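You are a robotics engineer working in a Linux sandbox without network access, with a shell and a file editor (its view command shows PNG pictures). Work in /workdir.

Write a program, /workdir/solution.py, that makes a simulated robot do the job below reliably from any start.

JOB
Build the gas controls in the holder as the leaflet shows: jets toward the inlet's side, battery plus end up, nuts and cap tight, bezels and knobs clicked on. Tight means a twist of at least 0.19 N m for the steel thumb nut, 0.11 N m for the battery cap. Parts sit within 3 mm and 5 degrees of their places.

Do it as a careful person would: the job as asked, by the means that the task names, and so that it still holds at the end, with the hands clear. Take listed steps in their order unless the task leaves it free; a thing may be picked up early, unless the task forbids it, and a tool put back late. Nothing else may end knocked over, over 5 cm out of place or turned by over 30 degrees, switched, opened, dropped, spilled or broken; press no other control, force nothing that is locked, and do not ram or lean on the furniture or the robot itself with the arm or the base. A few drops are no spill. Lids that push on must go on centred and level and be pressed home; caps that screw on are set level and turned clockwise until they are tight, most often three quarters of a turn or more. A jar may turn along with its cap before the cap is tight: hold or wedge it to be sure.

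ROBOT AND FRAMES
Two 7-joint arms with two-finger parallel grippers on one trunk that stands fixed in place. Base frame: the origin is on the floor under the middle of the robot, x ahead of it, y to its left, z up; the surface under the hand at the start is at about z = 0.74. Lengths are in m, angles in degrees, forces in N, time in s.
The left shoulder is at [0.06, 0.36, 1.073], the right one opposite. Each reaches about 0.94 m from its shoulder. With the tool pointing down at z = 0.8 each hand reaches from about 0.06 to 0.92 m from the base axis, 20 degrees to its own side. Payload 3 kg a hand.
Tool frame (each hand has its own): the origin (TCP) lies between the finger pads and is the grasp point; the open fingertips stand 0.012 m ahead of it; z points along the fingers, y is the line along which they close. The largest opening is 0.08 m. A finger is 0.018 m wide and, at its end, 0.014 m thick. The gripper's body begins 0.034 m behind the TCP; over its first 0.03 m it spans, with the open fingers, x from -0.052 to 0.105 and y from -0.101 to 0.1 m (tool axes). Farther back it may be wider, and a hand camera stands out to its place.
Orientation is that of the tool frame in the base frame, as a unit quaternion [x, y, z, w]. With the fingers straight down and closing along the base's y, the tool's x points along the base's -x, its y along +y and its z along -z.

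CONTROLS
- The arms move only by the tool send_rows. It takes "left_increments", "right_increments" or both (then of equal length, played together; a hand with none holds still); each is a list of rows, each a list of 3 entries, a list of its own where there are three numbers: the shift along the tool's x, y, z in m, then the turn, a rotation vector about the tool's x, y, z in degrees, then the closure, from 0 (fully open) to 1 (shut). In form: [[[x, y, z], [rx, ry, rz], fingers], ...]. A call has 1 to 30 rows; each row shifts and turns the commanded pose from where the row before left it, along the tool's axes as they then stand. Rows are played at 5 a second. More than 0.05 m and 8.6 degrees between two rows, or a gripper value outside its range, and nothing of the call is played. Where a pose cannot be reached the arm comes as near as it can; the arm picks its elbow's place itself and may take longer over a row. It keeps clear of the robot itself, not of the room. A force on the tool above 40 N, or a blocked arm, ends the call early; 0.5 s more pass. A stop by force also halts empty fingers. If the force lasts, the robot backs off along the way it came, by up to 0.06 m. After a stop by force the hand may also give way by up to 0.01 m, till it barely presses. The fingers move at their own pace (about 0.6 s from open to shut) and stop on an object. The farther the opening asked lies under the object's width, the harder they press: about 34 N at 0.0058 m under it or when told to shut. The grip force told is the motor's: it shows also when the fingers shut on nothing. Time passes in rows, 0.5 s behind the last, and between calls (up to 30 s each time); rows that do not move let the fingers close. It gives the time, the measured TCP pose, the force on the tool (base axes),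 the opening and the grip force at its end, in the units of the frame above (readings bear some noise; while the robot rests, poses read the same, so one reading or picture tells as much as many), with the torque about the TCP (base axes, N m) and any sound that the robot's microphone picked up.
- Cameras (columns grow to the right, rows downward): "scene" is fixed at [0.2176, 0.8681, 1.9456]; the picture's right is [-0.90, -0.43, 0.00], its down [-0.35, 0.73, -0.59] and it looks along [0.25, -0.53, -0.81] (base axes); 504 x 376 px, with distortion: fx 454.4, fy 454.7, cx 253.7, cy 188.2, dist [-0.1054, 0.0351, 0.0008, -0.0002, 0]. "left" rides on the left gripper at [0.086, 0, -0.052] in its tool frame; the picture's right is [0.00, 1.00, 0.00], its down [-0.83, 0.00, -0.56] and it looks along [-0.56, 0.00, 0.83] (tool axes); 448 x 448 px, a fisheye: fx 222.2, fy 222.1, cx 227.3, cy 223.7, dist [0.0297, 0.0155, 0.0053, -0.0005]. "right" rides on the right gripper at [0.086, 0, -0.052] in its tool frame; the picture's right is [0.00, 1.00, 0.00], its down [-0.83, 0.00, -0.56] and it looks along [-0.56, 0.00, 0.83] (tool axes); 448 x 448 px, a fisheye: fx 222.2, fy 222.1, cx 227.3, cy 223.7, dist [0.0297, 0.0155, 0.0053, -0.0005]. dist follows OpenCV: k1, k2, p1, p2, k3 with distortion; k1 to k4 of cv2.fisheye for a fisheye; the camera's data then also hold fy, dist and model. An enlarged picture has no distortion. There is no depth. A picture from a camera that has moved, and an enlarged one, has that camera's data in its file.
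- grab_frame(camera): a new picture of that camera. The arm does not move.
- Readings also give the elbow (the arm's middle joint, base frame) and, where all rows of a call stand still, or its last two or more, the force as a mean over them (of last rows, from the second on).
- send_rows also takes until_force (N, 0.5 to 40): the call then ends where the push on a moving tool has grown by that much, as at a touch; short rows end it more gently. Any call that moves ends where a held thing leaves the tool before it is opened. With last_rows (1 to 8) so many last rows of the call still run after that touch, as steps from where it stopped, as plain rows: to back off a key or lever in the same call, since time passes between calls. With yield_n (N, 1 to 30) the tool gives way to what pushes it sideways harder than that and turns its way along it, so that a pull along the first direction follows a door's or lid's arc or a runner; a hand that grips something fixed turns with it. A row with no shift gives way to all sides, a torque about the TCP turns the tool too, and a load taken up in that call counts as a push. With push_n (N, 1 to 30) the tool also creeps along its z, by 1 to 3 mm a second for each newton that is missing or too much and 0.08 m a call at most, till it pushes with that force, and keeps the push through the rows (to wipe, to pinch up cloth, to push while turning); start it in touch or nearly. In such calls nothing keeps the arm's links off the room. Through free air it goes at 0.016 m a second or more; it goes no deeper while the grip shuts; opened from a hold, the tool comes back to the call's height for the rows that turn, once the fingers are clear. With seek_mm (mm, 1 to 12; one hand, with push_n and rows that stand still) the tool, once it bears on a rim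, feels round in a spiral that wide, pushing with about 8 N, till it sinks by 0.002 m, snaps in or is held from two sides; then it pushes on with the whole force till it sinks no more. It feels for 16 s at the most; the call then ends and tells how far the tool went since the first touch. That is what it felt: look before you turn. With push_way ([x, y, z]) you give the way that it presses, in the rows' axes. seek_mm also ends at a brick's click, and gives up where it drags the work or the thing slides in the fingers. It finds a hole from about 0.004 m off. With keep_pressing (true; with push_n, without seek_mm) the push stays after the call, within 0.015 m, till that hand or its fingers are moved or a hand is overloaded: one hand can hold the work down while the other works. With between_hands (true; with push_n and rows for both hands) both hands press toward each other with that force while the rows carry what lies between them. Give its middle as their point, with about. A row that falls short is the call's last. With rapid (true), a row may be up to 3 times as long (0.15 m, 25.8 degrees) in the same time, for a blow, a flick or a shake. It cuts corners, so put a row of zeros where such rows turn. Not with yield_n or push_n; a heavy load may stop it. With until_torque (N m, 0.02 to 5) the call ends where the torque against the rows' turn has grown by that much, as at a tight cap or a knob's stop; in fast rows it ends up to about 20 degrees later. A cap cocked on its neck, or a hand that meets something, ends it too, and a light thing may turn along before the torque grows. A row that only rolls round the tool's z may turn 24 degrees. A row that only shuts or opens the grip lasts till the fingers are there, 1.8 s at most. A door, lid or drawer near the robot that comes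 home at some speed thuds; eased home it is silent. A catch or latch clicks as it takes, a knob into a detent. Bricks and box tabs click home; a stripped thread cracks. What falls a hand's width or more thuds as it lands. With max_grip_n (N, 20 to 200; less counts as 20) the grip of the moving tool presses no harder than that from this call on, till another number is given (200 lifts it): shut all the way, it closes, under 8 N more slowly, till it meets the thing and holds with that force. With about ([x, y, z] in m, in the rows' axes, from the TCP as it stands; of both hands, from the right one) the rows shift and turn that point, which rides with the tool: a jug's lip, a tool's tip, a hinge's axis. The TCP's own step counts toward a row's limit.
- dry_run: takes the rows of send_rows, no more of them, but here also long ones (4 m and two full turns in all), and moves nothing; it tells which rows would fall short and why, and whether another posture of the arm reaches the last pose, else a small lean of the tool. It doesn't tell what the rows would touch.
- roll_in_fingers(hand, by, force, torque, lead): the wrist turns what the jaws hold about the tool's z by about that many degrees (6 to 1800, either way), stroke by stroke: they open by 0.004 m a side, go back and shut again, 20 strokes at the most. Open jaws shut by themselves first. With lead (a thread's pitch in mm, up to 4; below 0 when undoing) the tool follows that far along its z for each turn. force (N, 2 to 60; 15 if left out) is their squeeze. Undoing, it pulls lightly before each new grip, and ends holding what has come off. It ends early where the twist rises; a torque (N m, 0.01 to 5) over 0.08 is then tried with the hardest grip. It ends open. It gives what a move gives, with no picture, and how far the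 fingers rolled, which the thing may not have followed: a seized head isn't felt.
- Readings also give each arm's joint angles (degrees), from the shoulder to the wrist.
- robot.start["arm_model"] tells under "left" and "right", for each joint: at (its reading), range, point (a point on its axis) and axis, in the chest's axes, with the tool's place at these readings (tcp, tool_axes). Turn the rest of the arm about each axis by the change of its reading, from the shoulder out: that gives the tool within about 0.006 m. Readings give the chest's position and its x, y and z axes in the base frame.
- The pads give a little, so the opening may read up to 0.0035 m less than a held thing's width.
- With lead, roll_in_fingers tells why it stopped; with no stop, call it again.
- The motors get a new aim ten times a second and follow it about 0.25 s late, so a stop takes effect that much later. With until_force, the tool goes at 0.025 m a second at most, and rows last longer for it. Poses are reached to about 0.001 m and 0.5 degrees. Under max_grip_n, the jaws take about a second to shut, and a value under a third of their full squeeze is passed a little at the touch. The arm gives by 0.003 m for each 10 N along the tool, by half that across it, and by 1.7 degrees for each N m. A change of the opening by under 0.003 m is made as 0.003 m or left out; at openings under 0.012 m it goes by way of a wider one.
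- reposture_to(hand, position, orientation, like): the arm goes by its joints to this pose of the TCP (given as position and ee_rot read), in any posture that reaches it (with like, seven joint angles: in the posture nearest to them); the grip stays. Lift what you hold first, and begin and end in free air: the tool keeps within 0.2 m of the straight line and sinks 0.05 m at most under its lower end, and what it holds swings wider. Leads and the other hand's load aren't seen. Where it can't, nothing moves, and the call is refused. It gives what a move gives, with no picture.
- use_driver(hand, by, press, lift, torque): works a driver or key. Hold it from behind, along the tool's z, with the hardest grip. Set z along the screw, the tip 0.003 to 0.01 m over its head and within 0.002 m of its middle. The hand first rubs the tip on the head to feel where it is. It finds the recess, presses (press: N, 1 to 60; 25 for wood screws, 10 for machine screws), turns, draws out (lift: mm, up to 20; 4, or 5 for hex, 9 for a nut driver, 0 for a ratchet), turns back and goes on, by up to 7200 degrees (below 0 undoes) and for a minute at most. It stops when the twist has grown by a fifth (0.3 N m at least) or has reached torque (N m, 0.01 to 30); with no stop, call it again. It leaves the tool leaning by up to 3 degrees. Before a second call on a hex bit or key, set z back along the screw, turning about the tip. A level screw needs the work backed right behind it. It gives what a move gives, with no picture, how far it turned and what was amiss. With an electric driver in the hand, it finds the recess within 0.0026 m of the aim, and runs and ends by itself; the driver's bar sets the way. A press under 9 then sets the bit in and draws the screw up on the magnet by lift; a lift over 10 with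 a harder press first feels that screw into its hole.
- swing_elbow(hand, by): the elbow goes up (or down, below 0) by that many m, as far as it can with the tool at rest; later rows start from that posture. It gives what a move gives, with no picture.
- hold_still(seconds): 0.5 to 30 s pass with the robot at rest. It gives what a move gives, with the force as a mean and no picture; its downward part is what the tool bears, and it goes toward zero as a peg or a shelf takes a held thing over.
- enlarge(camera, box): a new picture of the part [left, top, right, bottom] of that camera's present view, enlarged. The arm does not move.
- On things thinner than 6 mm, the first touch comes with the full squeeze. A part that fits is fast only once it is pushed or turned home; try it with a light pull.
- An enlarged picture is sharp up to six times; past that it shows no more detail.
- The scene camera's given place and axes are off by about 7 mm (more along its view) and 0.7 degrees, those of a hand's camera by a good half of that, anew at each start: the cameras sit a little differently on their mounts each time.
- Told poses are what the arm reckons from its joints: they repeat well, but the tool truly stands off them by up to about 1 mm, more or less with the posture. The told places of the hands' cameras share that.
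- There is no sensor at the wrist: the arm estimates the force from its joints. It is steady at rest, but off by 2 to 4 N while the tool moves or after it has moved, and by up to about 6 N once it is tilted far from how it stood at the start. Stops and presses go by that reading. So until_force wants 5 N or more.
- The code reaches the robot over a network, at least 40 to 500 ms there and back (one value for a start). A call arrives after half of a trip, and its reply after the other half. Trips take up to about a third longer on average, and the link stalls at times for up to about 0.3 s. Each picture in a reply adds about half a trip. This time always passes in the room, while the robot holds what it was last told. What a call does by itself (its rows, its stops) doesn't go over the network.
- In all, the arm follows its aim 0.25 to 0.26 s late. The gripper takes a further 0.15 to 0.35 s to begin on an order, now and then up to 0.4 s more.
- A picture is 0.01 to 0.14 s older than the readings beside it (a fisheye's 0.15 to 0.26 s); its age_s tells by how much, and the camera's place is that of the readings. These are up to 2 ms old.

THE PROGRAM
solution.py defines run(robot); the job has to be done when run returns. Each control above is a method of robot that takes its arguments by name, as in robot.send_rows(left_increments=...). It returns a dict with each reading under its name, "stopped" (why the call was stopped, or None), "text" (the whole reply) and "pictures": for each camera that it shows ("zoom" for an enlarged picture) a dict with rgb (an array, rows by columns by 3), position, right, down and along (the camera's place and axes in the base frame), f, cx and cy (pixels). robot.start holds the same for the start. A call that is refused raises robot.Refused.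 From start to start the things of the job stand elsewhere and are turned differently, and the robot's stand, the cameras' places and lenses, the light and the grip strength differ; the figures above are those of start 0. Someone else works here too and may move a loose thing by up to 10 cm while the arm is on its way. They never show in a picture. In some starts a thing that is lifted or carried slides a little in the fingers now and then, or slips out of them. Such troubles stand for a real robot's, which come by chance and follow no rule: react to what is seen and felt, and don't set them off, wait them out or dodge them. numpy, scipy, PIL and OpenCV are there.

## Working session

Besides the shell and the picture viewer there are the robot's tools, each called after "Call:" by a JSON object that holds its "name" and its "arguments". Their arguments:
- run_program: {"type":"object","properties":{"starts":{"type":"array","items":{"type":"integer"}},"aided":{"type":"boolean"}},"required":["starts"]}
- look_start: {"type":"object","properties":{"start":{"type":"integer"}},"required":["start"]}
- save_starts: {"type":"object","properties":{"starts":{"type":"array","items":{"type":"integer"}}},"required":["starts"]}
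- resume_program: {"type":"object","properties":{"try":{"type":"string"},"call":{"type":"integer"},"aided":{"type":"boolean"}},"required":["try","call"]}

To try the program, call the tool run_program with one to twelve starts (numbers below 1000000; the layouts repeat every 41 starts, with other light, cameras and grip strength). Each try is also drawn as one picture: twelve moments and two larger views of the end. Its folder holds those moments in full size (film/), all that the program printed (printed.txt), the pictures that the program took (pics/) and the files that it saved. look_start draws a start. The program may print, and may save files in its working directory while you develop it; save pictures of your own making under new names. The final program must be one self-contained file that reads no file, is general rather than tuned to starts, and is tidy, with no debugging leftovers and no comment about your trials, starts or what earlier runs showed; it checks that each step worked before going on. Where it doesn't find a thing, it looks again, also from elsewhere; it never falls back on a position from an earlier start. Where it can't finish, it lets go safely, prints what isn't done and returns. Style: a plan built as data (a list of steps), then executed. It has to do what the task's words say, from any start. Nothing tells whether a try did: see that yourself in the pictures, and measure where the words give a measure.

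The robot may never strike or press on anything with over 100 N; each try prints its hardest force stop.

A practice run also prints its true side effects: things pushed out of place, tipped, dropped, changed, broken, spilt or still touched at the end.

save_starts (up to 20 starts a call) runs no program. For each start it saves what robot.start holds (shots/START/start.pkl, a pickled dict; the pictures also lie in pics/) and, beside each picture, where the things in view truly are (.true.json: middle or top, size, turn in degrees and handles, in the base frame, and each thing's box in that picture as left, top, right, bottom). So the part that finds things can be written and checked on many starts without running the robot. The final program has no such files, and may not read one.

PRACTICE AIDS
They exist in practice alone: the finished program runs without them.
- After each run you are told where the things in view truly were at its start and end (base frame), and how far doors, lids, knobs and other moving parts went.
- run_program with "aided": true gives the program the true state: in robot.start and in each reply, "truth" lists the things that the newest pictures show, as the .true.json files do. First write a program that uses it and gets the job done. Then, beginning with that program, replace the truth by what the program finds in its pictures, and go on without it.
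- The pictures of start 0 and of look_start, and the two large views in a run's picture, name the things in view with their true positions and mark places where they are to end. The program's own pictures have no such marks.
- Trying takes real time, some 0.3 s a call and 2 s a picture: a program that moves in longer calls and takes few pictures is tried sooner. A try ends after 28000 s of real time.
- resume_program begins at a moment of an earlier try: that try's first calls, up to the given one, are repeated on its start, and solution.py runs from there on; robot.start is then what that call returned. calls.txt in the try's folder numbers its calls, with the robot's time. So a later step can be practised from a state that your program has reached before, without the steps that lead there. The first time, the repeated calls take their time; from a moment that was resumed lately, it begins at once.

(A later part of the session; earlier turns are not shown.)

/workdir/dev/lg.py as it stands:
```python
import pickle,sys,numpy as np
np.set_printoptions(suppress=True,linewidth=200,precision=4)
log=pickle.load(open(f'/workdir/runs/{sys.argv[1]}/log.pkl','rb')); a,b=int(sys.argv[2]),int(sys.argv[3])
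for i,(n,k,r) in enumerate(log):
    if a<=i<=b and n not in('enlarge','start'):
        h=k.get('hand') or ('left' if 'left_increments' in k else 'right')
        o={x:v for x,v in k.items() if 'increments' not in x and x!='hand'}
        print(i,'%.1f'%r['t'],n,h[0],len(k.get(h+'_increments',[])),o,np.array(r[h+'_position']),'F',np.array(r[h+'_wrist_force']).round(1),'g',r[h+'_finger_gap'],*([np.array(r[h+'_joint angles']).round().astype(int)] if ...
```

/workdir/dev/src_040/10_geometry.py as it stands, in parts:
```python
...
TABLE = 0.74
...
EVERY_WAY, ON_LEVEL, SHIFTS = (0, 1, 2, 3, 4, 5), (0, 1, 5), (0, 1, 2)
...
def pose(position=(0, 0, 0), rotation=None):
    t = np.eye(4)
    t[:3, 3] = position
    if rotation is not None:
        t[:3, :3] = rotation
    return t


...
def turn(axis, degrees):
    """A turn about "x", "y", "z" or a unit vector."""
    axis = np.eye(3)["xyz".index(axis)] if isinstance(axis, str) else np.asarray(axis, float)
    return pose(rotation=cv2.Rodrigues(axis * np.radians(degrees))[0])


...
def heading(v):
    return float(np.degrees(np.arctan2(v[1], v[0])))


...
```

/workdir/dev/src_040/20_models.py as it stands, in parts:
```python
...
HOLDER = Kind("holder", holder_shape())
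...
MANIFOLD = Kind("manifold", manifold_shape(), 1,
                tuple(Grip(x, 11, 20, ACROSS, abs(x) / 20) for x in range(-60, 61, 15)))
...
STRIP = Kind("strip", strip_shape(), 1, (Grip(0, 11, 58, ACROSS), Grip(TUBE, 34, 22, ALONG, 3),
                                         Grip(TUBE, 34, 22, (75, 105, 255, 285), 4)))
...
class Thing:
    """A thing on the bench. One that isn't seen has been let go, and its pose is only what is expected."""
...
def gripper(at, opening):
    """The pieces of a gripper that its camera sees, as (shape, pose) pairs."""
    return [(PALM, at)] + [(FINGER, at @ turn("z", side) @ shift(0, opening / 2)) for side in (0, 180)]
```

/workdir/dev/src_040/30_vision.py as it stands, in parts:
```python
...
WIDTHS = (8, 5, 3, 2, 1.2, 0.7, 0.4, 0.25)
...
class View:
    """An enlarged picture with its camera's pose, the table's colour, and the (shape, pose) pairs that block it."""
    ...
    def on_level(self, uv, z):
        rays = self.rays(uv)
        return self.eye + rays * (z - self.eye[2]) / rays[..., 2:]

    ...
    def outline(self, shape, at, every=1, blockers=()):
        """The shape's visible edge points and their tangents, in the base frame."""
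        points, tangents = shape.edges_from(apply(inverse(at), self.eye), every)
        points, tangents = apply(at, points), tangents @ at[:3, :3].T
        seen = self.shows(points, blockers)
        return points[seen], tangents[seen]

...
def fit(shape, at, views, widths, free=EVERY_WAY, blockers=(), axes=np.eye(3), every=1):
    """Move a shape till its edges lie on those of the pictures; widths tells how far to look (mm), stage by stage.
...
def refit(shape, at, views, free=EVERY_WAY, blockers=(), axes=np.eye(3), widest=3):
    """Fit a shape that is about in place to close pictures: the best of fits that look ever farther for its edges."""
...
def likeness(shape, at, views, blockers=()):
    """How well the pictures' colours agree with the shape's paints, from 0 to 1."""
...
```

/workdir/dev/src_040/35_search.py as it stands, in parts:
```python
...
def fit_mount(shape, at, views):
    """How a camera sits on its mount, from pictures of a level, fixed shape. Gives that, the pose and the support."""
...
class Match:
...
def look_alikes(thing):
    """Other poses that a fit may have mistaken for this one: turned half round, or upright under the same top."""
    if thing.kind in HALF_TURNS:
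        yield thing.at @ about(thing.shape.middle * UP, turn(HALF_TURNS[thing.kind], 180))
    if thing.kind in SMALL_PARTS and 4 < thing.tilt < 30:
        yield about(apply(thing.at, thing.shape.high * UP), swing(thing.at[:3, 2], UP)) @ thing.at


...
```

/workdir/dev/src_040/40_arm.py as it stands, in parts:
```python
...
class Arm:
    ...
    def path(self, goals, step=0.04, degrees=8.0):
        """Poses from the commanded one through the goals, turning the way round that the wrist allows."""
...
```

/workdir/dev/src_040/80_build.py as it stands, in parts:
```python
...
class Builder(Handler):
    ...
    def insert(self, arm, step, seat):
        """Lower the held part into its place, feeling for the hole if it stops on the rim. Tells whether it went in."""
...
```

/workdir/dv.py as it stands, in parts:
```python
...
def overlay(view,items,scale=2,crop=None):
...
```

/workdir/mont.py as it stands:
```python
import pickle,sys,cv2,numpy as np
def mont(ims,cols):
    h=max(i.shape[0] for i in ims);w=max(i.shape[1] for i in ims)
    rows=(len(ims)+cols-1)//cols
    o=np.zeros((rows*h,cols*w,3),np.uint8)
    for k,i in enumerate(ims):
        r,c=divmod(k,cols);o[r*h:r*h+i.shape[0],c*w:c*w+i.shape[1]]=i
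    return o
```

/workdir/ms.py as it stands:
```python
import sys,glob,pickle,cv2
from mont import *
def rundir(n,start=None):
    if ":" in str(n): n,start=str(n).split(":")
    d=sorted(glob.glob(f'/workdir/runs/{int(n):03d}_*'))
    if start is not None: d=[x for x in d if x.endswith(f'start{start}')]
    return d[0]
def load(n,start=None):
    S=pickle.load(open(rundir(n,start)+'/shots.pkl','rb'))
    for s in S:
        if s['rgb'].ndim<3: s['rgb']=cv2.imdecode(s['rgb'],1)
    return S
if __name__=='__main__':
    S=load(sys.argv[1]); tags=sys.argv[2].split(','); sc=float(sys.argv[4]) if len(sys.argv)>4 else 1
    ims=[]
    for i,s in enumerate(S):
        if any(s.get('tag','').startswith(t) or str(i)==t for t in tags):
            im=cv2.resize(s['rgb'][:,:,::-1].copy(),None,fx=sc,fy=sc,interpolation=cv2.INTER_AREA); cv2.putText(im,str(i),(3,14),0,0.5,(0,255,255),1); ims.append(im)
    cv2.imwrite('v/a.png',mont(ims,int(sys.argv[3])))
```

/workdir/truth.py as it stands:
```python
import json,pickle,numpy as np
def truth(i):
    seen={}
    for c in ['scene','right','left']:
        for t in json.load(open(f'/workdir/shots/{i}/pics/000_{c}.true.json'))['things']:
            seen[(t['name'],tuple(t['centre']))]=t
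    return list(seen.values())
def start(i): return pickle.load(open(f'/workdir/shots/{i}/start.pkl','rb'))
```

View /workdir/runs/041_start34/film.png

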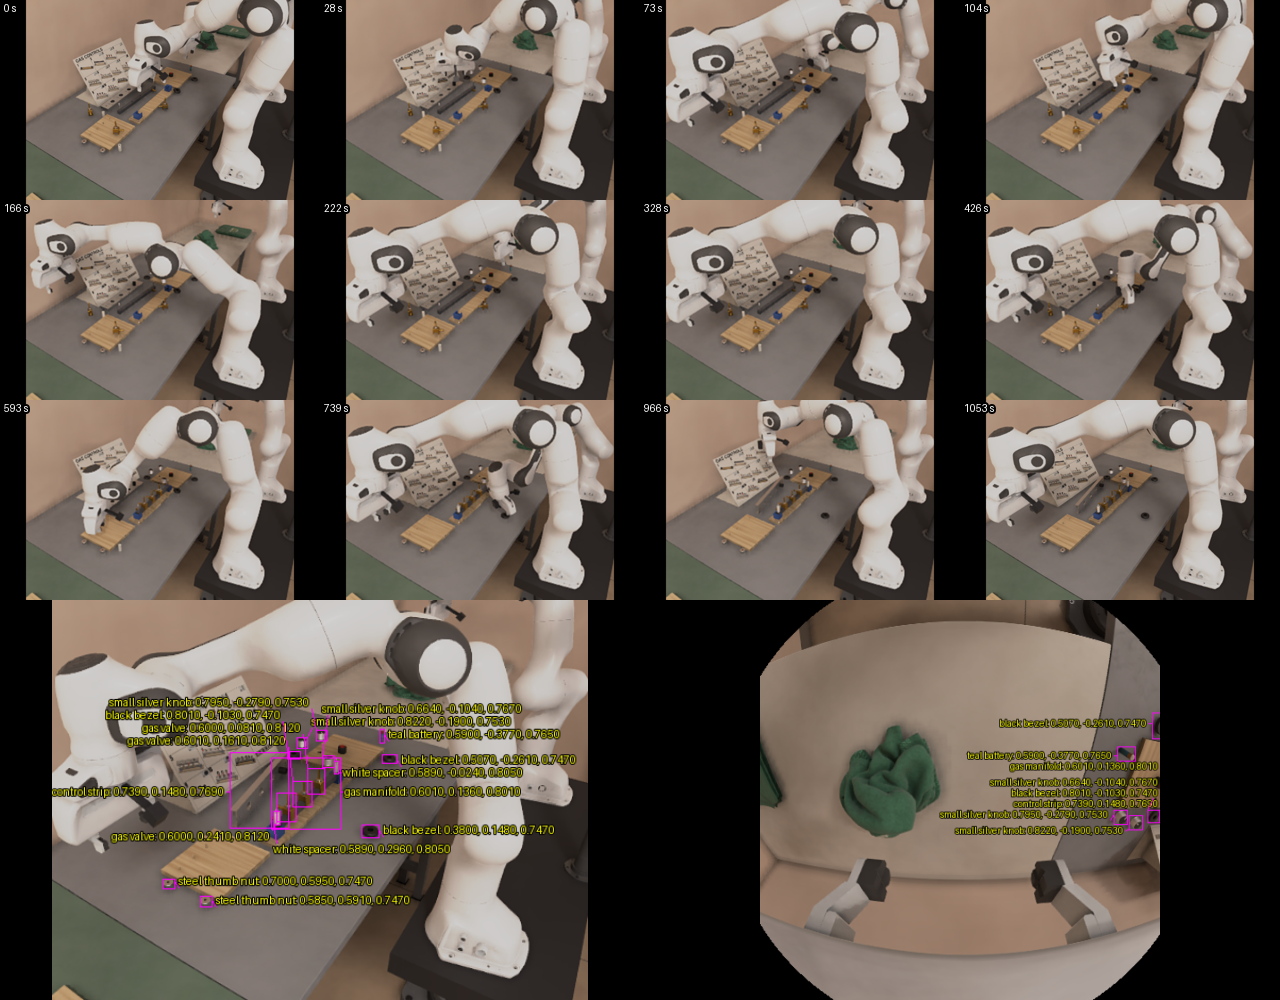

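View /workdir/runs/041_start36/film.png

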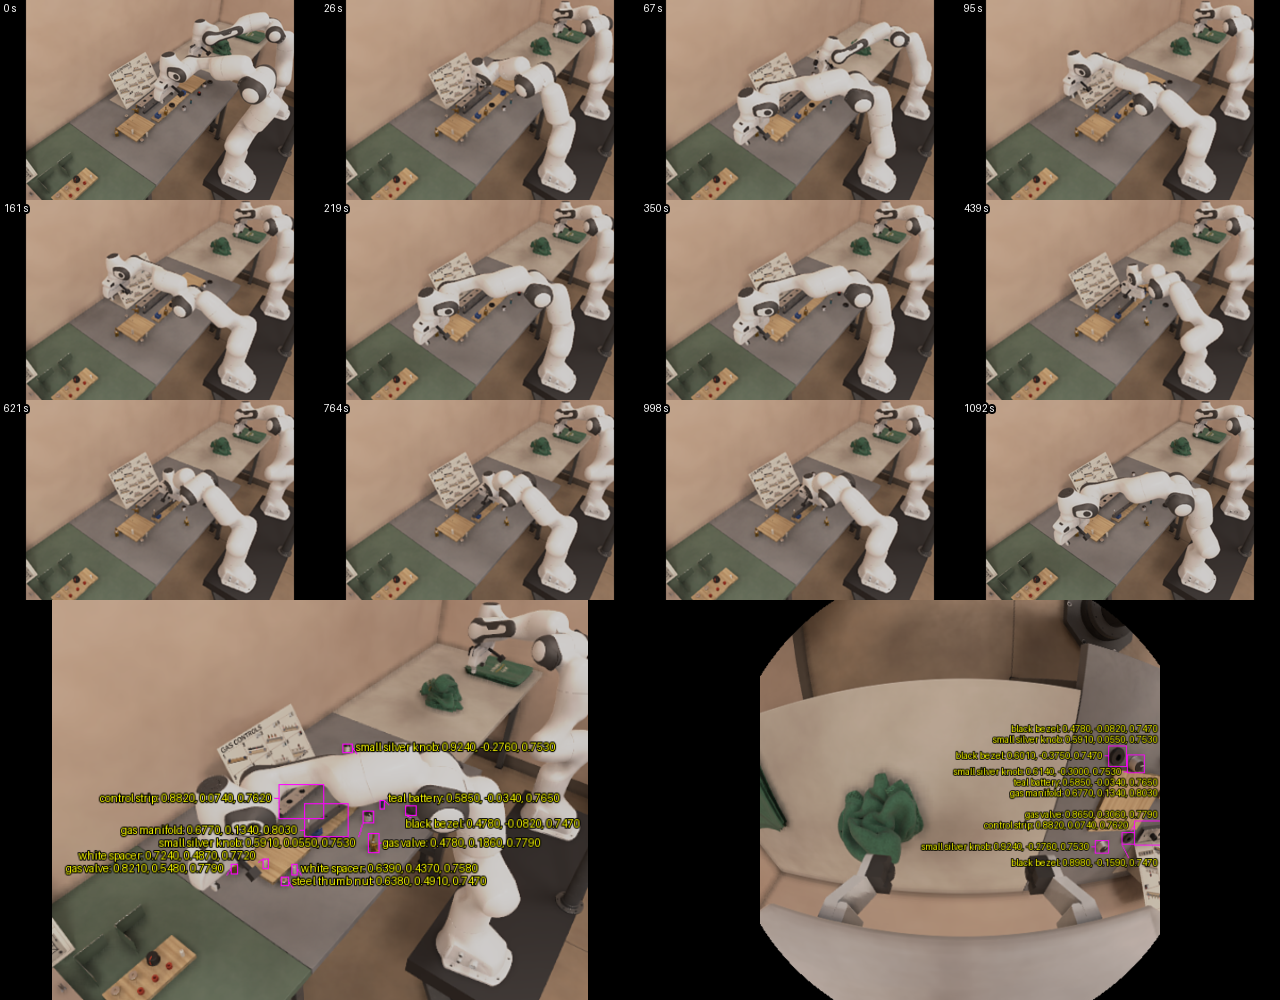

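View /workdir/runs/041_start39/film.png

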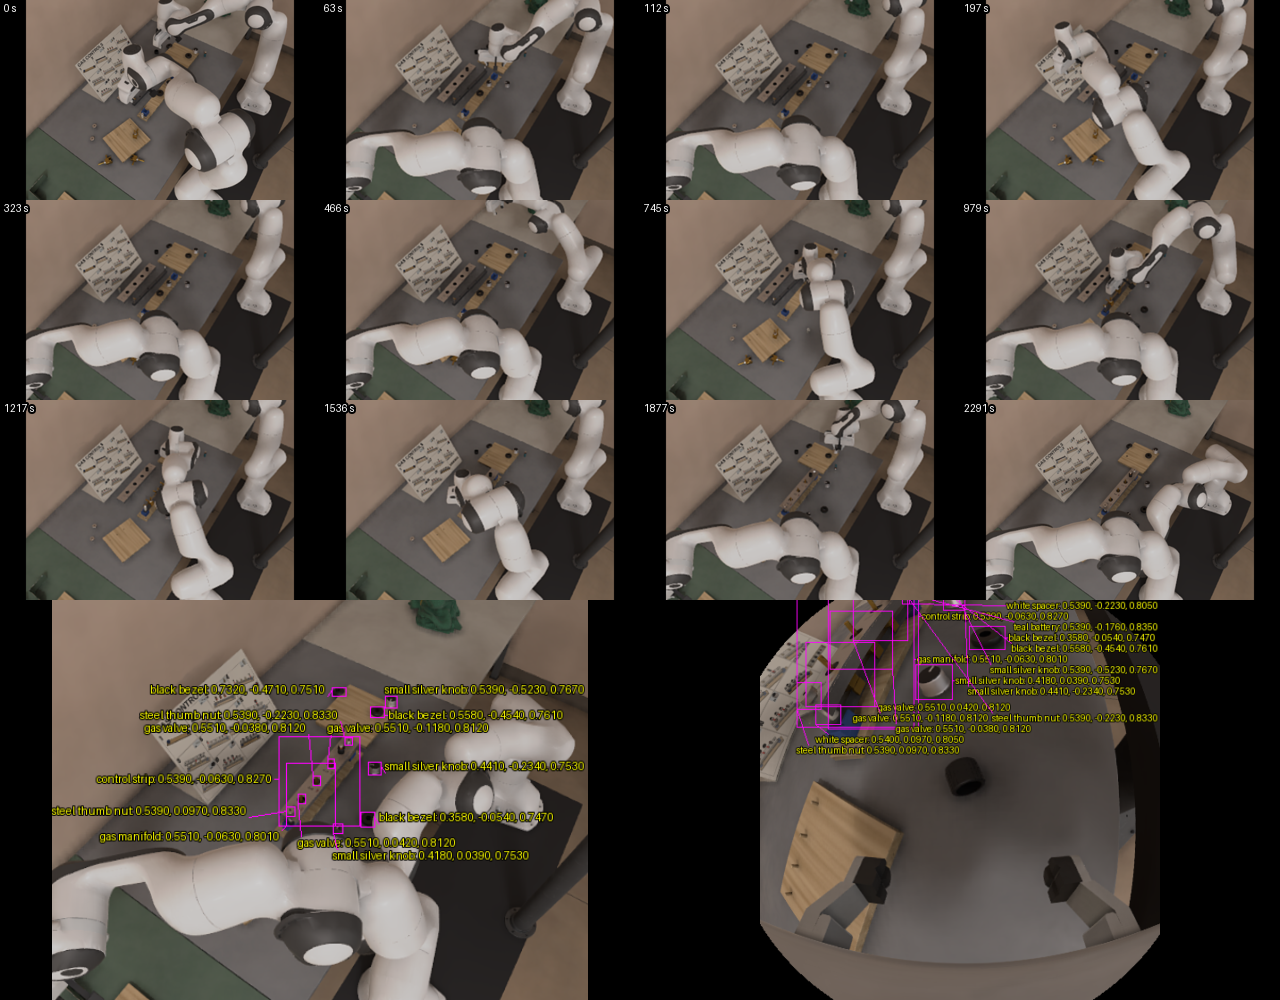

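View /workdir/runs/041_start40/film.png

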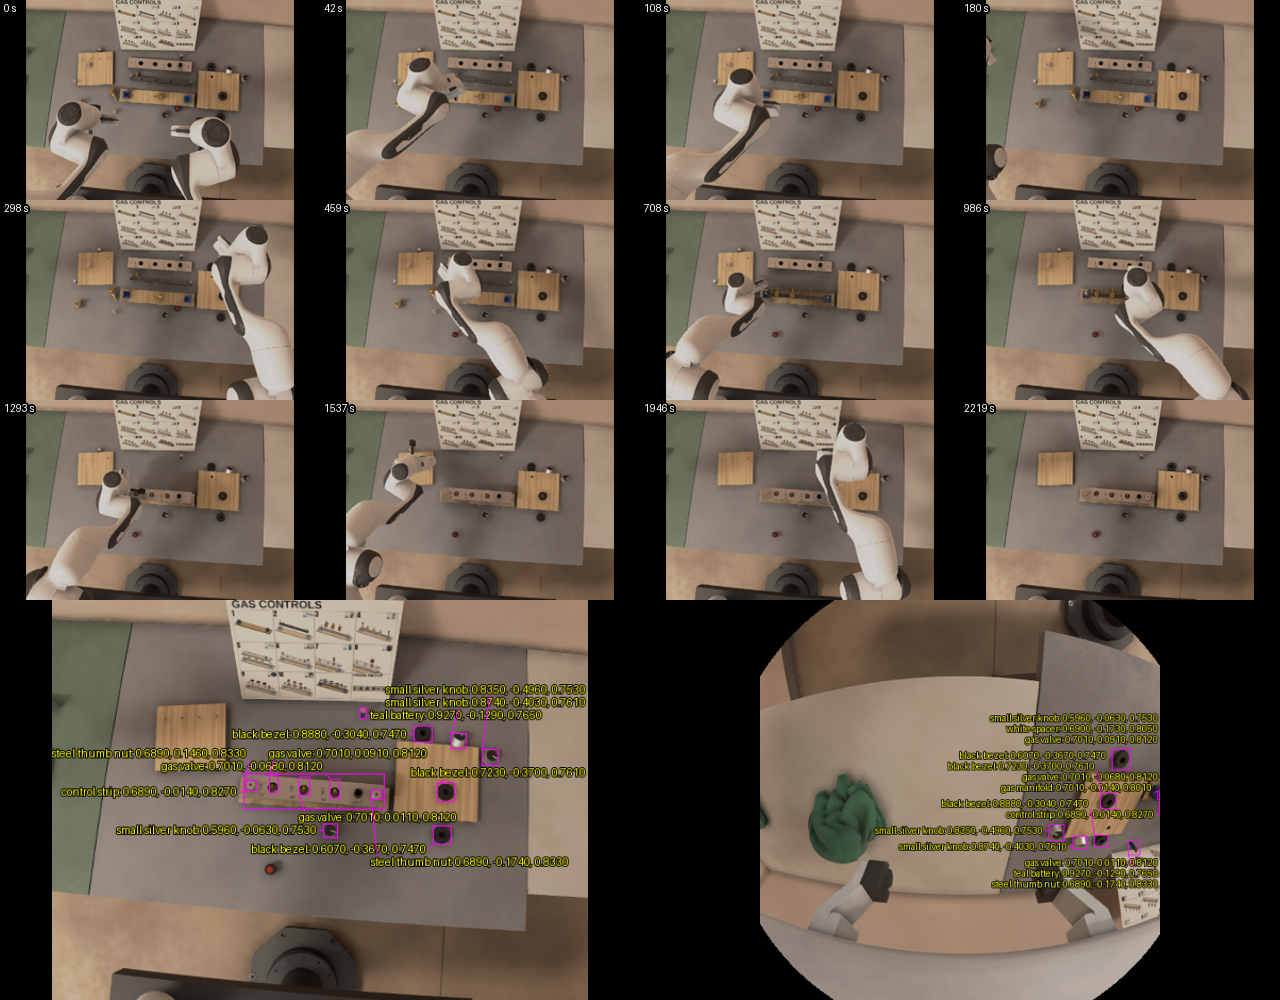

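```bash
cd /workdir && cat dv.py | head -60; cat dev/pv.py; cat runs/041_start36/pics/004_zoom.json; ls runs/041_start36/pics | grep png | tr '\n' ' ' | sed 's/_zoom.png//g'; echo; grep -c enlarge runs/041_start36/calls.txt; ls shots | tr '\n' ' '
```

```text
"""dev helpers: load src modules into one namespace"""
import glob,pickle,sys,os
for _f in sorted(glob.glob('/workdir/src/*.py')):
    exec(compile(open(_f).read(),_f,'exec'),globals())
from mont import mont
from ms import load
from truth import truth,start
np.set_printoptions(suppress=True,linewidth=160,precision=4)
def overlay(view,items,scale=2,crop=None):
    im=cv2.resize(view.rgb[:,:,::-1].copy(),None,fx=scale,fy=scale,interpolation=cv2.INTER_CUBIC)
    for k,(shape,at) in enumerate(items):
        p,t=view.outline(shape,at)
        if not len(p): continue
        for u in (view.project(p)+0.5)*scale-0.5:
            cv2.circle(im,(int(round(u[0]*16)),int(round(u[1]*16))),12,[(0,255,0),(255,0,255),(255,255,0),(0,0,255)][k%4],-1,cv2.LINE_AA,4)
    if crop is not None:
        shape,at=items[0]; u=(view.project(apply(at,shape.middle))+0.5)*scale
        im=cv2.getRectSubPix(im,(crop,crop),tuple(map(float,u)))
    return im
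def label(im,s):
    cv2.putText(im,str(s),(3,14),0,0.5,(0,255,255),1); return im
exec(open('/workdir/dev/rec.py').read())
LOGS={}
def logview(run,n,mounts=None):
    """the View of enlarge call n of a run"""
    if run not in LOGS:
        st=pickle.load(open(f'/workdir/runs/{run}/states.pkl','rb')); LOGS[run]=(pickle.load(open(f'/workdir/runs/{run}/log.pkl','rb')),st[min(st)])
    log,st=LOGS[run]; name,k,r=log[n]; assert name=='enlarge',(n,name)
    h=k['camera']; a=st['arms'][HANDS.index(h)]
    v=View(Rec.unpack(r)['pictures']['zoom'],a['mount'],a['grey']); v.hand=h; v.n=n
    g=[x[2][h+'_finger_gap'] for x in log[:n] if h+'_finger_gap' in x[2]][-1]; v.blockers=gripper(v.tool,g); return v
def logviews(run,a,b):
    logview(run,5); return [logview(run,n) for n in range(a,b+1) if n<len(LOGS[run][0]) and LOGS[run][0][n][0]=='enlarge']
def logthings(run,n):
    st=pickle.load(open(f'/workdir/runs/{run}/states.pkl','rb'))[n]; return [Thing(KINDS[k],at,l) for k,at,l in st['things']]
def colviews(run,pv):
    LOGS.setdefault(run,None); LOGS[run]=LOGS[run] or (pickle.load(open(f'/workdir/runs/{run}/log.pkl','rb')),None); out=[]
    for n,cam,grey,bl in pv:
        v=View(Rec.unpack(LOGS[run][0][n][2])['pictures']['zoom'],grey=grey); v.camera=cam; v.n=n
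        v.blockers=list(zip((PALM,FINGER,FINGER),bl)); out.append(v)
    return out
def colthings(pk): return [Thing(KINDS[k],at) for k,at in pk]
"""pv RUN:start n n n ... -> v/a.png (enlarge pictures at/after these calls)"""
from dv import *
ims=[]
for a in sys.argv[1:]:
    if ':' in a: r,s=a.split(':'); run=f'{int(r):03d}_start{s}'; logview(run,5) if 0 else None; log=pickle.load(open(f'runs/{run}/log.pkl','rb')); continue
    lo,_,hi=a.partition('-')
    ns=[n for n in range(int(lo),int(hi)+1) if log[n][0]=='enlarge'] if hi else [next(n for n in range(int(lo),len(log)) if log[n][0]=='enlarge')]
    for n in ns: ims.append(label(Rec.unpack(log[n][2])['pictures']['zoom']['rgb'][:,:,::-1].copy(),f'{run[4:]} {n}'))
ims=[cv2.resize(i,(448,448)) for i in ims]
c=min(4,len(ims)); ims+=[ims[0]*0]*(-len(ims)%c)
cv2.imwrite('v/a.png',np.vstack([np.hstack(ims[i:i+c]) for i in range(0,len(ims),c)]))
{"position": [0.5102, 0.0403, 1.1897], "right": [-0.0026, 1.0, -0.0005], "down": [0.9685, 0.0026, 0.2493], "along": [0.2493, 0.0002, -0.9685], "f": 284.7, "cx": 223.8, "cy": 238.1, "age_s": 0.197}000_left.png 000_right.png 000_scene.png 004 006 009 011 014 017 019 022 027 032 034 037 039 042 044 047 052 056 059 061 064 068 070 073 075 079 080 081 082 084 085 087 090 091 092 094 095 098 099 100 102 103 106 107 108 109 112 113 114 118 119 120 122 123 126 127 128 130 131 134 135 137 140 141 142 143 145 146 147 150 152 161 167 169 173 175 184 190 192 195 197 199 201 203 206 213 214 217 218 224 225 231 233 236 238 240 242 244 246 249 251 253 255 257 259 267 268 270 271 280 282 287 289 292 294 297 299 306 307 309 310 320 322 324 326 333 334 336 337 347 349 351 353 360 361 363 364 374 376 378 380 387 388 390 391 401 403 405 407 414 415 417 418 428 430 432 434 441 442 444 445 455 457 459 461 468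 469 471 472 482 484 486 488 495 496 498 499 508 510 513 515 522 523 525 526 535 537 539 541 549 550 552 553 562 564 566 568 575 576 578 579 589 591 593 595 602 603 605 606 615 617 619 621 629 630 632 633 642 644 
219
0 1 10 11 12 13 14 15 16 17 18 19 2 20 21 22 23 24 25 26 27 28 29 3 4 5 6 7 8 9 
```

Call:
{"name": "save_starts", "arguments": {"starts": [30,31,32,33,34,35,36,37,38,39,40]}}

```text
shots/30: start.pkl, pics/000_scene.true.json, pics/000_right.true.json, pics/000_left.true.json
shots/31: start.pkl, pics/000_scene.true.json, pics/000_right.true.json, pics/000_left.true.json
shots/32: start.pkl, pics/000_scene.true.json, pics/000_right.true.json, pics/000_left.true.json
shots/33: start.pkl, pics/000_scene.true.json, pics/000_right.true.json, pics/000_left.true.json
shots/34: start.pkl, pics/000_scene.true.json, pics/000_right.true.json, pics/000_left.true.json
shots/35: start.pkl, pics/000_scene.true.json, pics/000_right.true.json, pics/000_left.true.json
shots/36: start.pkl, pics/000_scene.true.json, pics/000_right.true.json, pics/000_left.true.json
shots/37: start.pkl, pics/000_scene.true.json, pics/000_right.true.json, pics/000_left.true.json
shots/38: start.pkl, pics/000_scene.true.json, pics/000_right.true.json, pics/000_left.true.json
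shots/39: start.pkl, pics/000_scene.true.json, pics/000_right.true.json, pics/000_left.true.json
shots/40: start.pkl, pics/000_scene.true.json, pics/000_right.true.json, pics/000_left.true.json
```

```bash
cd /workdir && cat > dev/pp.py <<'E'
"""pp RUN lo hi [size] -> v/a.png (saved pictures of a run)"""
import sys,glob,cv2,numpy as np,os
run=sys.argv[1]; lo,hi=int(sys.argv[2]),int(sys.argv[3]); s=int(sys.argv[4]) if len(sys.argv)>4 else 300; out=sys.argv[5] if len(sys.argv)>5 else 'a'
ims=[]
for f in sorted(glob.glob(f'runs/{run}/pics/*_zoom.png'),key=lambda f:int(os.path.basename(f).split('_')[0])):
    n=int(os.path.basename(f).split('_')[0])
    if lo<=n<=hi:
        im=cv2.resize(cv2.imread(f),(s,s),interpolation=cv2.INTER_AREA); cv2.putText(im,str(n),(3,14),0,0.5,(0,255,255),1); ims.append(im)
c=min(1800//s,len(ims)); ims+=[ims[0]*0]*(-len(ims)%c)
cv2.imwrite(f'v/{out}.png',np.vstack([np.hstack(ims[i:i+c]) for i in range(0,len(ims),c)]))
E
python3 dev/pp.py 041_start36 213 326 280 a; python3 dev/pp.py 041_start36 42 70 400 b; ls runs/041_start34/pics | grep png | tr '\n' ' ' | sed 's/_zoom.png//g' | tail -c 500; echo; tail -60 runs/041_start39/calls.txt | tr '\n' ';'
```

```text
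115 119 120 123 124 125 126 127 132 133 134 135 138 139 140 141 142 144 145 147 148 151 152 153 157 158 162 164 166 168 171 173 180 181 185 186 195 197 203 205 207 209 218 228 230 235 238 241 243 253 262 264 267 269 271 273 282 291 293 295 297 300 302 310 321 323 325 327 329 331 340 350 352 357 359 367 373 376 380 382 384 386 388 390 398 399 400 404 406 408 410 413 415 419 421 423 426 431 433 435 437 441 443 446 448 453 455 457 459 462 464 467 469 474 476 478 480 483 485 487 490 495 497 499 501 
739 2099.1 s send_rows;740 2109.3 s send_rows;741 2110.3 s send_rows;742 2113.2 s send_rows;743 2114.2 s send_rows;744 2124.9 s send_rows;745 2126.3 s send_rows;746 2127.3 s send_rows;747 2132.0 s send_rows;748 2133.3 s send_rows;749 2134.4 s send_rows;750 2146.3 s send_rows;751 2147.6 s send_rows;752 2148.6 s send_rows;753 2154.8 s send_rows;754 2155.7 s send_rows;755 2156.9 s send_rows;756 2158.3 s send_rows;757 2170.4 s send_rows;758 2171.7 s send_rows;759 2172.8 s send_rows;760 2174.0 s send_rows;761 2178.7 s send_rows;762 2179.6 s send_rows;763 2191.3 s send_rows;764 2192.3 s send_rows;765 2197.1 s send_rows;766 2198.5 s send_rows;767 2199.5 s send_rows;768 2207.2 s send_rows;769 2208.6 s send_rows;770 2209.6 s send_rows;771 2214.4 s send_rows;772 2215.3 s send_rows;773 2222.3 s send_rows;774 2223.7 s send_rows;775 2224.7 s send_rows;776 2230.4 s send_rows;777 2231.4 s send_rows;778 2232.6 s send_rows;779 2234.0 s send_rows;780 2239.9 s send_rows;781 2240.9 s send_rows;782 2241.9 s send_rows;783 2242.9 s send_rows;784 2248.1 s send_rows;785 2249.5 s send_rows;786 2250.5 s send_rows;787 2261.7 s send_rows;788 2262.7 s send_rows;789 2269.0 s send_rows;790 2270.3 s send_rows;791 2271.4 s send_rows;792 2282.2 s send_rows;793 2283.7 s send_rows;794 2284.7 s send_rows;795 2287.0 s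 send_rows;796 2288.6 s send_rows;797 2290.0 s send_rows;798 2290.9 s send_rows;
```

View /workdir/v/a.png

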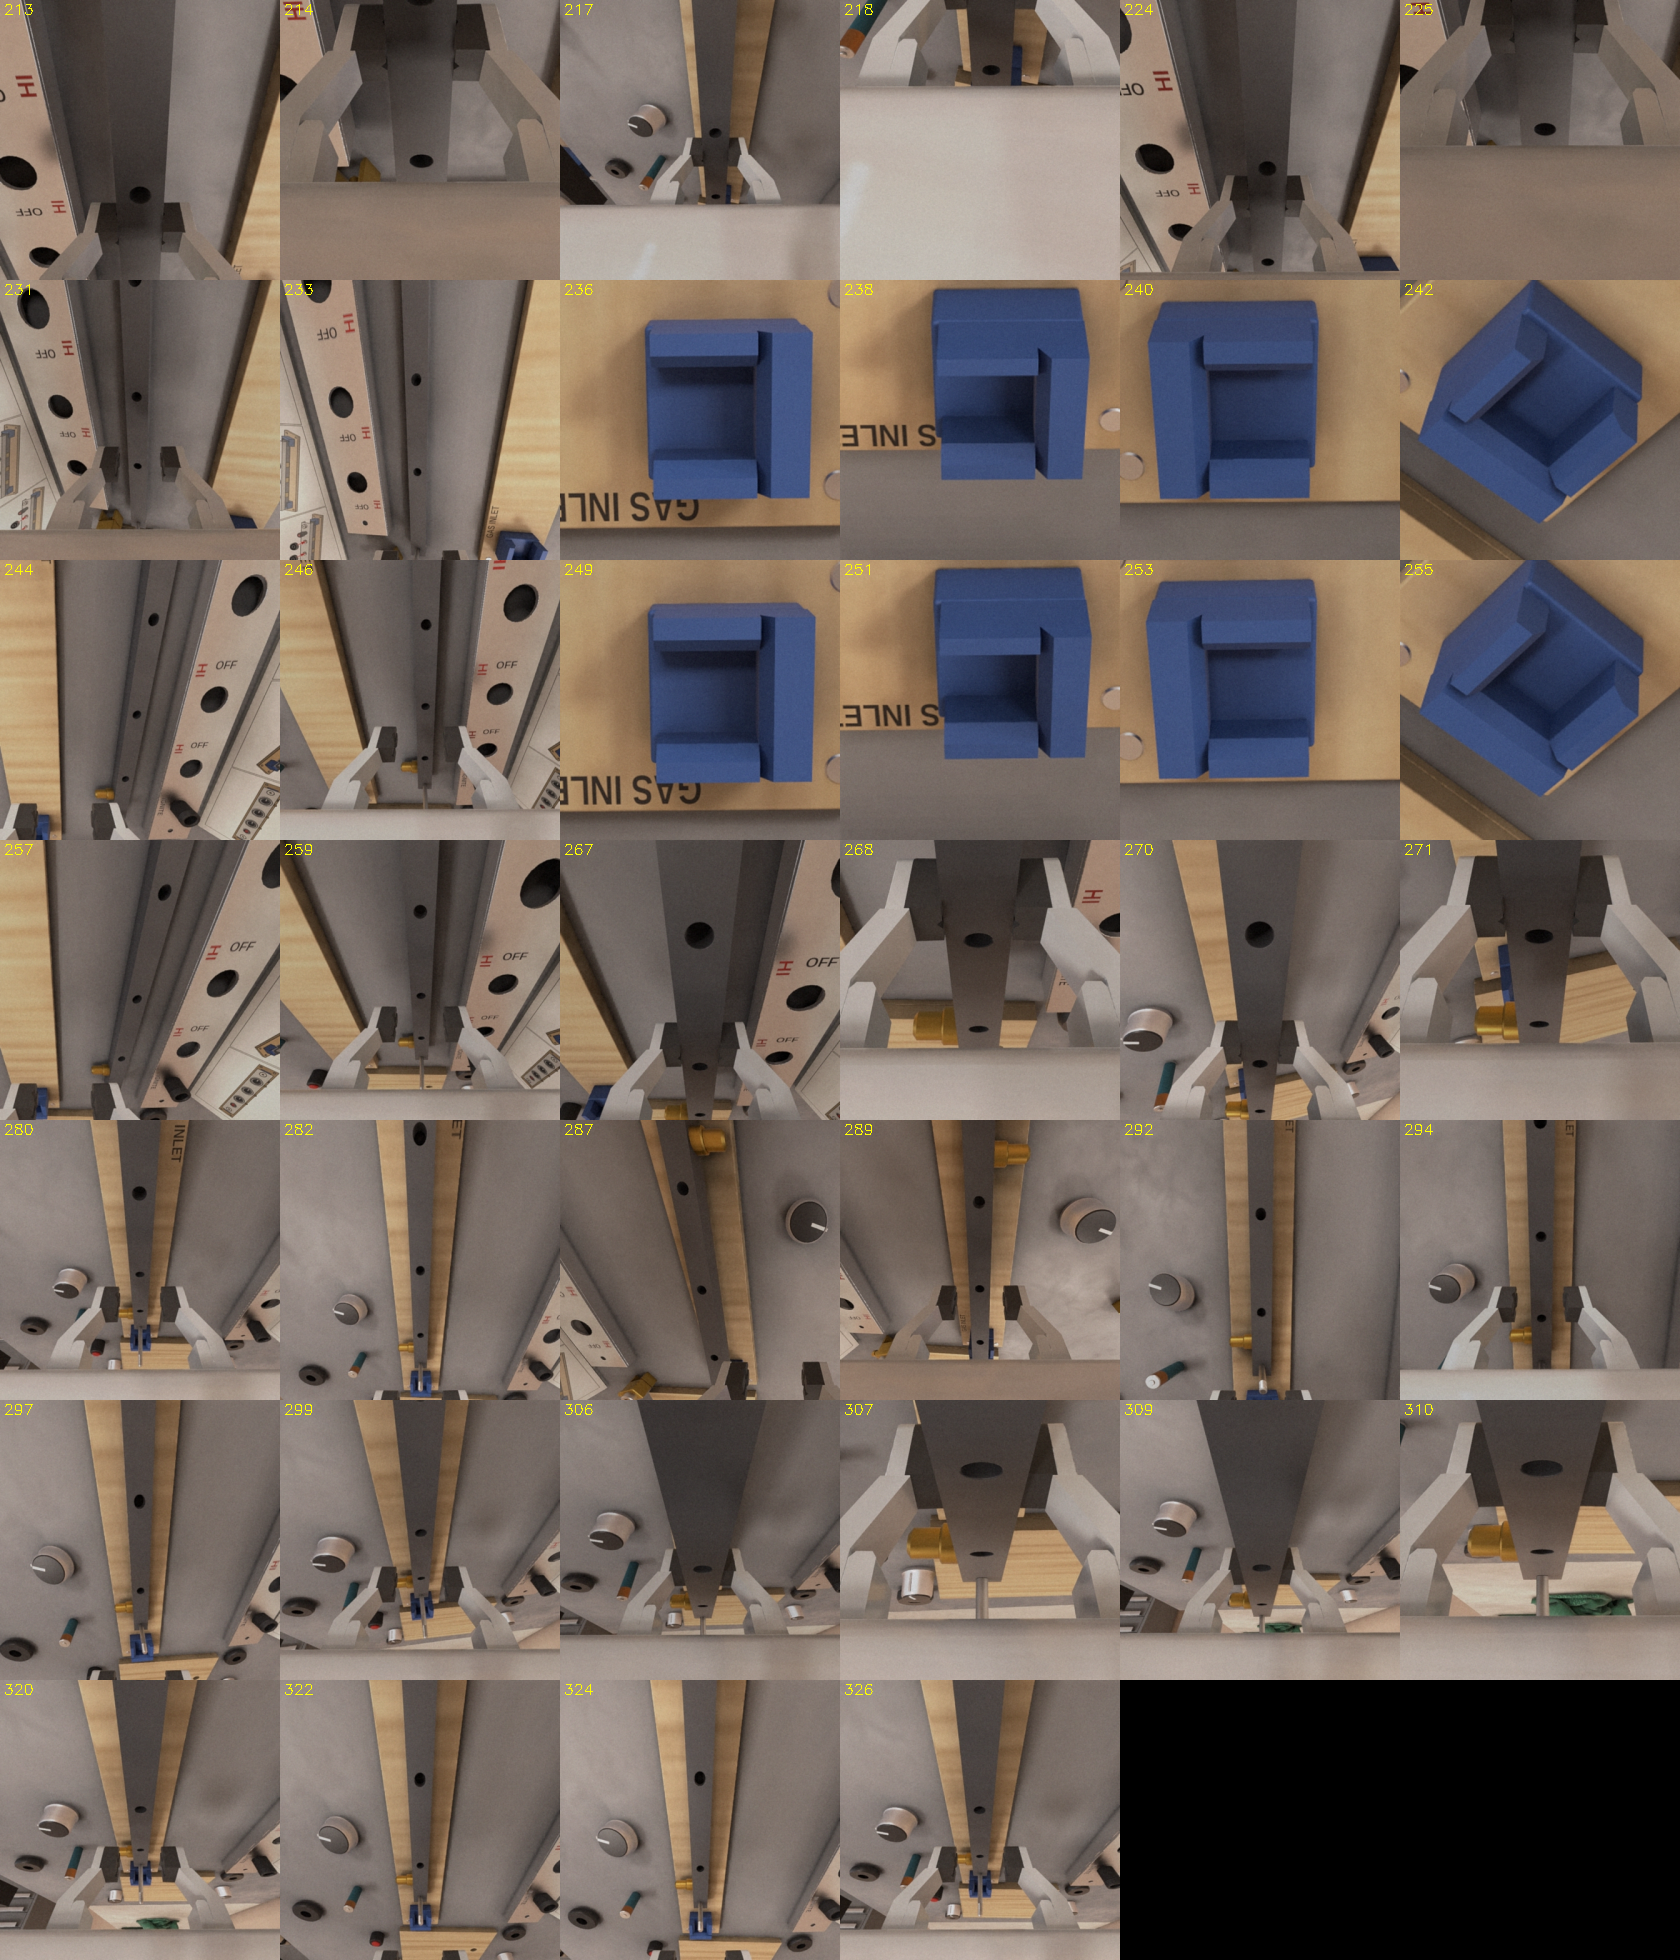

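```bash
cd /workdir && cat > dev/pic.py <<'E'
from dv import *
import json
def picture(run,n):
    b=f'/workdir/runs/{run}/pics/{n:03d}_zoom'; p=json.load(open(b+'.json')); p['rgb']=cv2.imread(b+'.png')[:,:,::-1].copy(); return p
def numbers(run): return sorted(int(os.path.basename(f).split('_')[0]) for f in glob.glob(f'/workdir/runs/{run}/pics/*_zoom.png'))
def calib(run,guess):
    """holder pose, mounts, greys"""
    f=f'/workdir/dev/cal_{run}.pkl'
    if os.path.exists(f): return pickle.load(open(f,'rb'))
    ns=numbers(run); ps=[picture(run,n) for n in ns[:26]]
    close=[p for p in ps if p['f']>700]; wide=[p for p in ps[1:] if p['f']<700]
    out={}; at=guess
    for hand,s in (('left',1),('right',-1)):
        def seat_side(p): v=View(p); return np.sign(v.on_level(np.array([224,224]),0.77)[1]-guess[1,3])
        vs=[View(p) for p in close if seat_side(p)==s][:8]
        for v in vs: v.blockers=gripper(v.tool,0.08)
        m,at,sup=fit_mount(HOLDER.shape,at,vs); print(hand,len(vs),sup,at[:3,3])
        grey=np.median([p['rgb'][::4,::4] for p in wide[:8] if seat_side(p)==s],axis=(0,1,2)); out[hand]=(m,grey)
    out['holder']=at; pickle.dump(out,open(f,'wb')); return out
def pview(run,n,hand,cal,gap=0.08):
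    v=View(picture(run,n),*cal[hand]); v.blockers=gripper(v.tool,gap); v.n=n; return v
E
cat > dev/t36.py <<'E'
sys_path=__import__('sys').path.insert(0,'/workdir/dev')
from pic import *
run='041_start36'; cal=calib(run,pose((0.689,0.137,TABLE))@turn('z',-90)); H=Thing(HOLDER,cal['holder'],False)
S=Thing(STRIP,pose((0.882,0.074,TABLE))@turn('z',-89))
def show(ns,at,blk,gap=0.034):
    views=[pview(run,n,'left',cal,gap) for n in ns]; ims=[]
    a,s=refit(MANIFOLD.shape,at,views,EVERY_WAY,blk,widest=5); print(ns,'refit',a[:3,3],heading(a[:3,0]),s)
    for name,st,stg in (('own',a,WIDTHS[-1:]),('flip',next(look_alikes(Thing(MANIFOLD,a))),np.add((0.9,0.4,0),0.25))):
        b,sup=fit(MANIFOLD.shape,st,views,stg,EVERY_WAY,blk,every=2); L=1.5*sum(len(v.outline(MANIFOLD.shape,b,1,blk)[0]) for v in views)
        m=Match(Thing(MANIFOLD,b),sup,likeness(MANIFOLD.shape,b,views,blk),L); print('  ',name,b[:3,3],'sup %.2f like %.2f len %.0f score %.2f'%(sup,m.likeness,L,m.score))
        ims+=[overlay(v,[(MANIFOLD.shape,b)],1) for v in views]
    return np.hstack(ims)
A=pose((0.803,0.109,TABLE))@turn('z',90); B=pose((0.689,0.136,TABLE+0.0284))@turn('z',90)
rows=[show((203,206),A,[H,S]),show((231,233),A,[H,S]),show((244,246),A,[H,S]),show((280,282),B,[H,S]),show((292,294),B,[H,S])]
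cv2.imwrite('v/a.png',np.vstack(rows))
E
time ./py dev/t36.py; ./py dev/lg.py 040_start94 491 497 | cut -c1-600
```

```text
left 5 0.1524325026620516 [0.67   0.1074 0.7093]
right 5 0.5192642620394423 [0.6879 0.0865 0.7397]
(203, 206) refit [0.8054 0.1128 0.736 ] 90.10945775555751 0.11829952201589569
   own [0.8054 0.1127 0.7365] sup 0.12 like 1.00 len 1758 score -0.52
   flip [0.8055 0.1151 0.7372] sup 0.12 like 0.57 len 1929 score -0.30
(231, 233) refit [0.8086 0.1042 0.7377] 90.32427116927313 0.11002884186029008
   own [0.8087 0.1044 0.7375] sup 0.11 like 1.00 len 1664 score -0.57
   flip [0.8086 0.1052 0.7382] sup 0.11 like 0.60 len 1863 score -0.36
(244, 246) refit [0.8087 0.1041 0.7331] 89.29085565120697 0.10931251812659304
   own [0.8089 0.1041 0.7328] sup 0.11 like 0.71 len 1912 score -0.42
   flip [0.809  0.1038 0.7325] sup 0.11 like 1.00 len 1692 score -0.56
(280, 282) refit [0.6879 0.1318 0.7582] 90.03324598712395 0.11431117278391578
   own [0.688  0.1319 0.7581] sup 0.12 like 0.26 len 1917 score -0.15
   flip [0.6883 0.1323 0.7569] sup 0.12 like 0.42 len 1728 score -0.21
(292, 294) refit [0.6881 0.1318 0.762 ] 89.13723967940543 0.11715737459225929
   own [0.6881 0.1318 0.7614] sup 0.11 like 0.26 len 1668 score -0.14
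   flip [0.688  0.1319 0.7603] sup 0.12 like 0.53 len 1502 score -0.26
491 1222.6 send_rows l 19 {} [0.559  0.7601 1.0807] F [ 1.   0.3 -0.5] g 0.0337  
492 1228.9 send_rows r 30 {} [0.3131 0.1264 0.8935] F [ 1.7 -0.5  0.2] g 0.0385  
493 1230.4 send_rows r 5 {} [0.3175 0.1377 0.8553] F [2.7 0.3 0.2] g 0.0385  
494 1231.2 send_rows r 8 {} [0.3113 0.1585 0.8497] F [2.2 0.8 0.5] g 0.0385  
495 1233.5 send_rows r 10 {} [0.3111 0.1578 0.8494] F [3.7 0.5 0.2] g 0.0385  
496 1234.3 send_rows r 7 {} [0.3111 0.1579 0.8494] F [3.6 0.6 0.1] g 0.0385  
497 1236.6 send_rows r 13 {} [0.311  0.1579 0.8494] F [3.5 0.6 0.4] g 0.0385  
real	0m10.967s
user	0m10.294s
sys	0m0.321s
```

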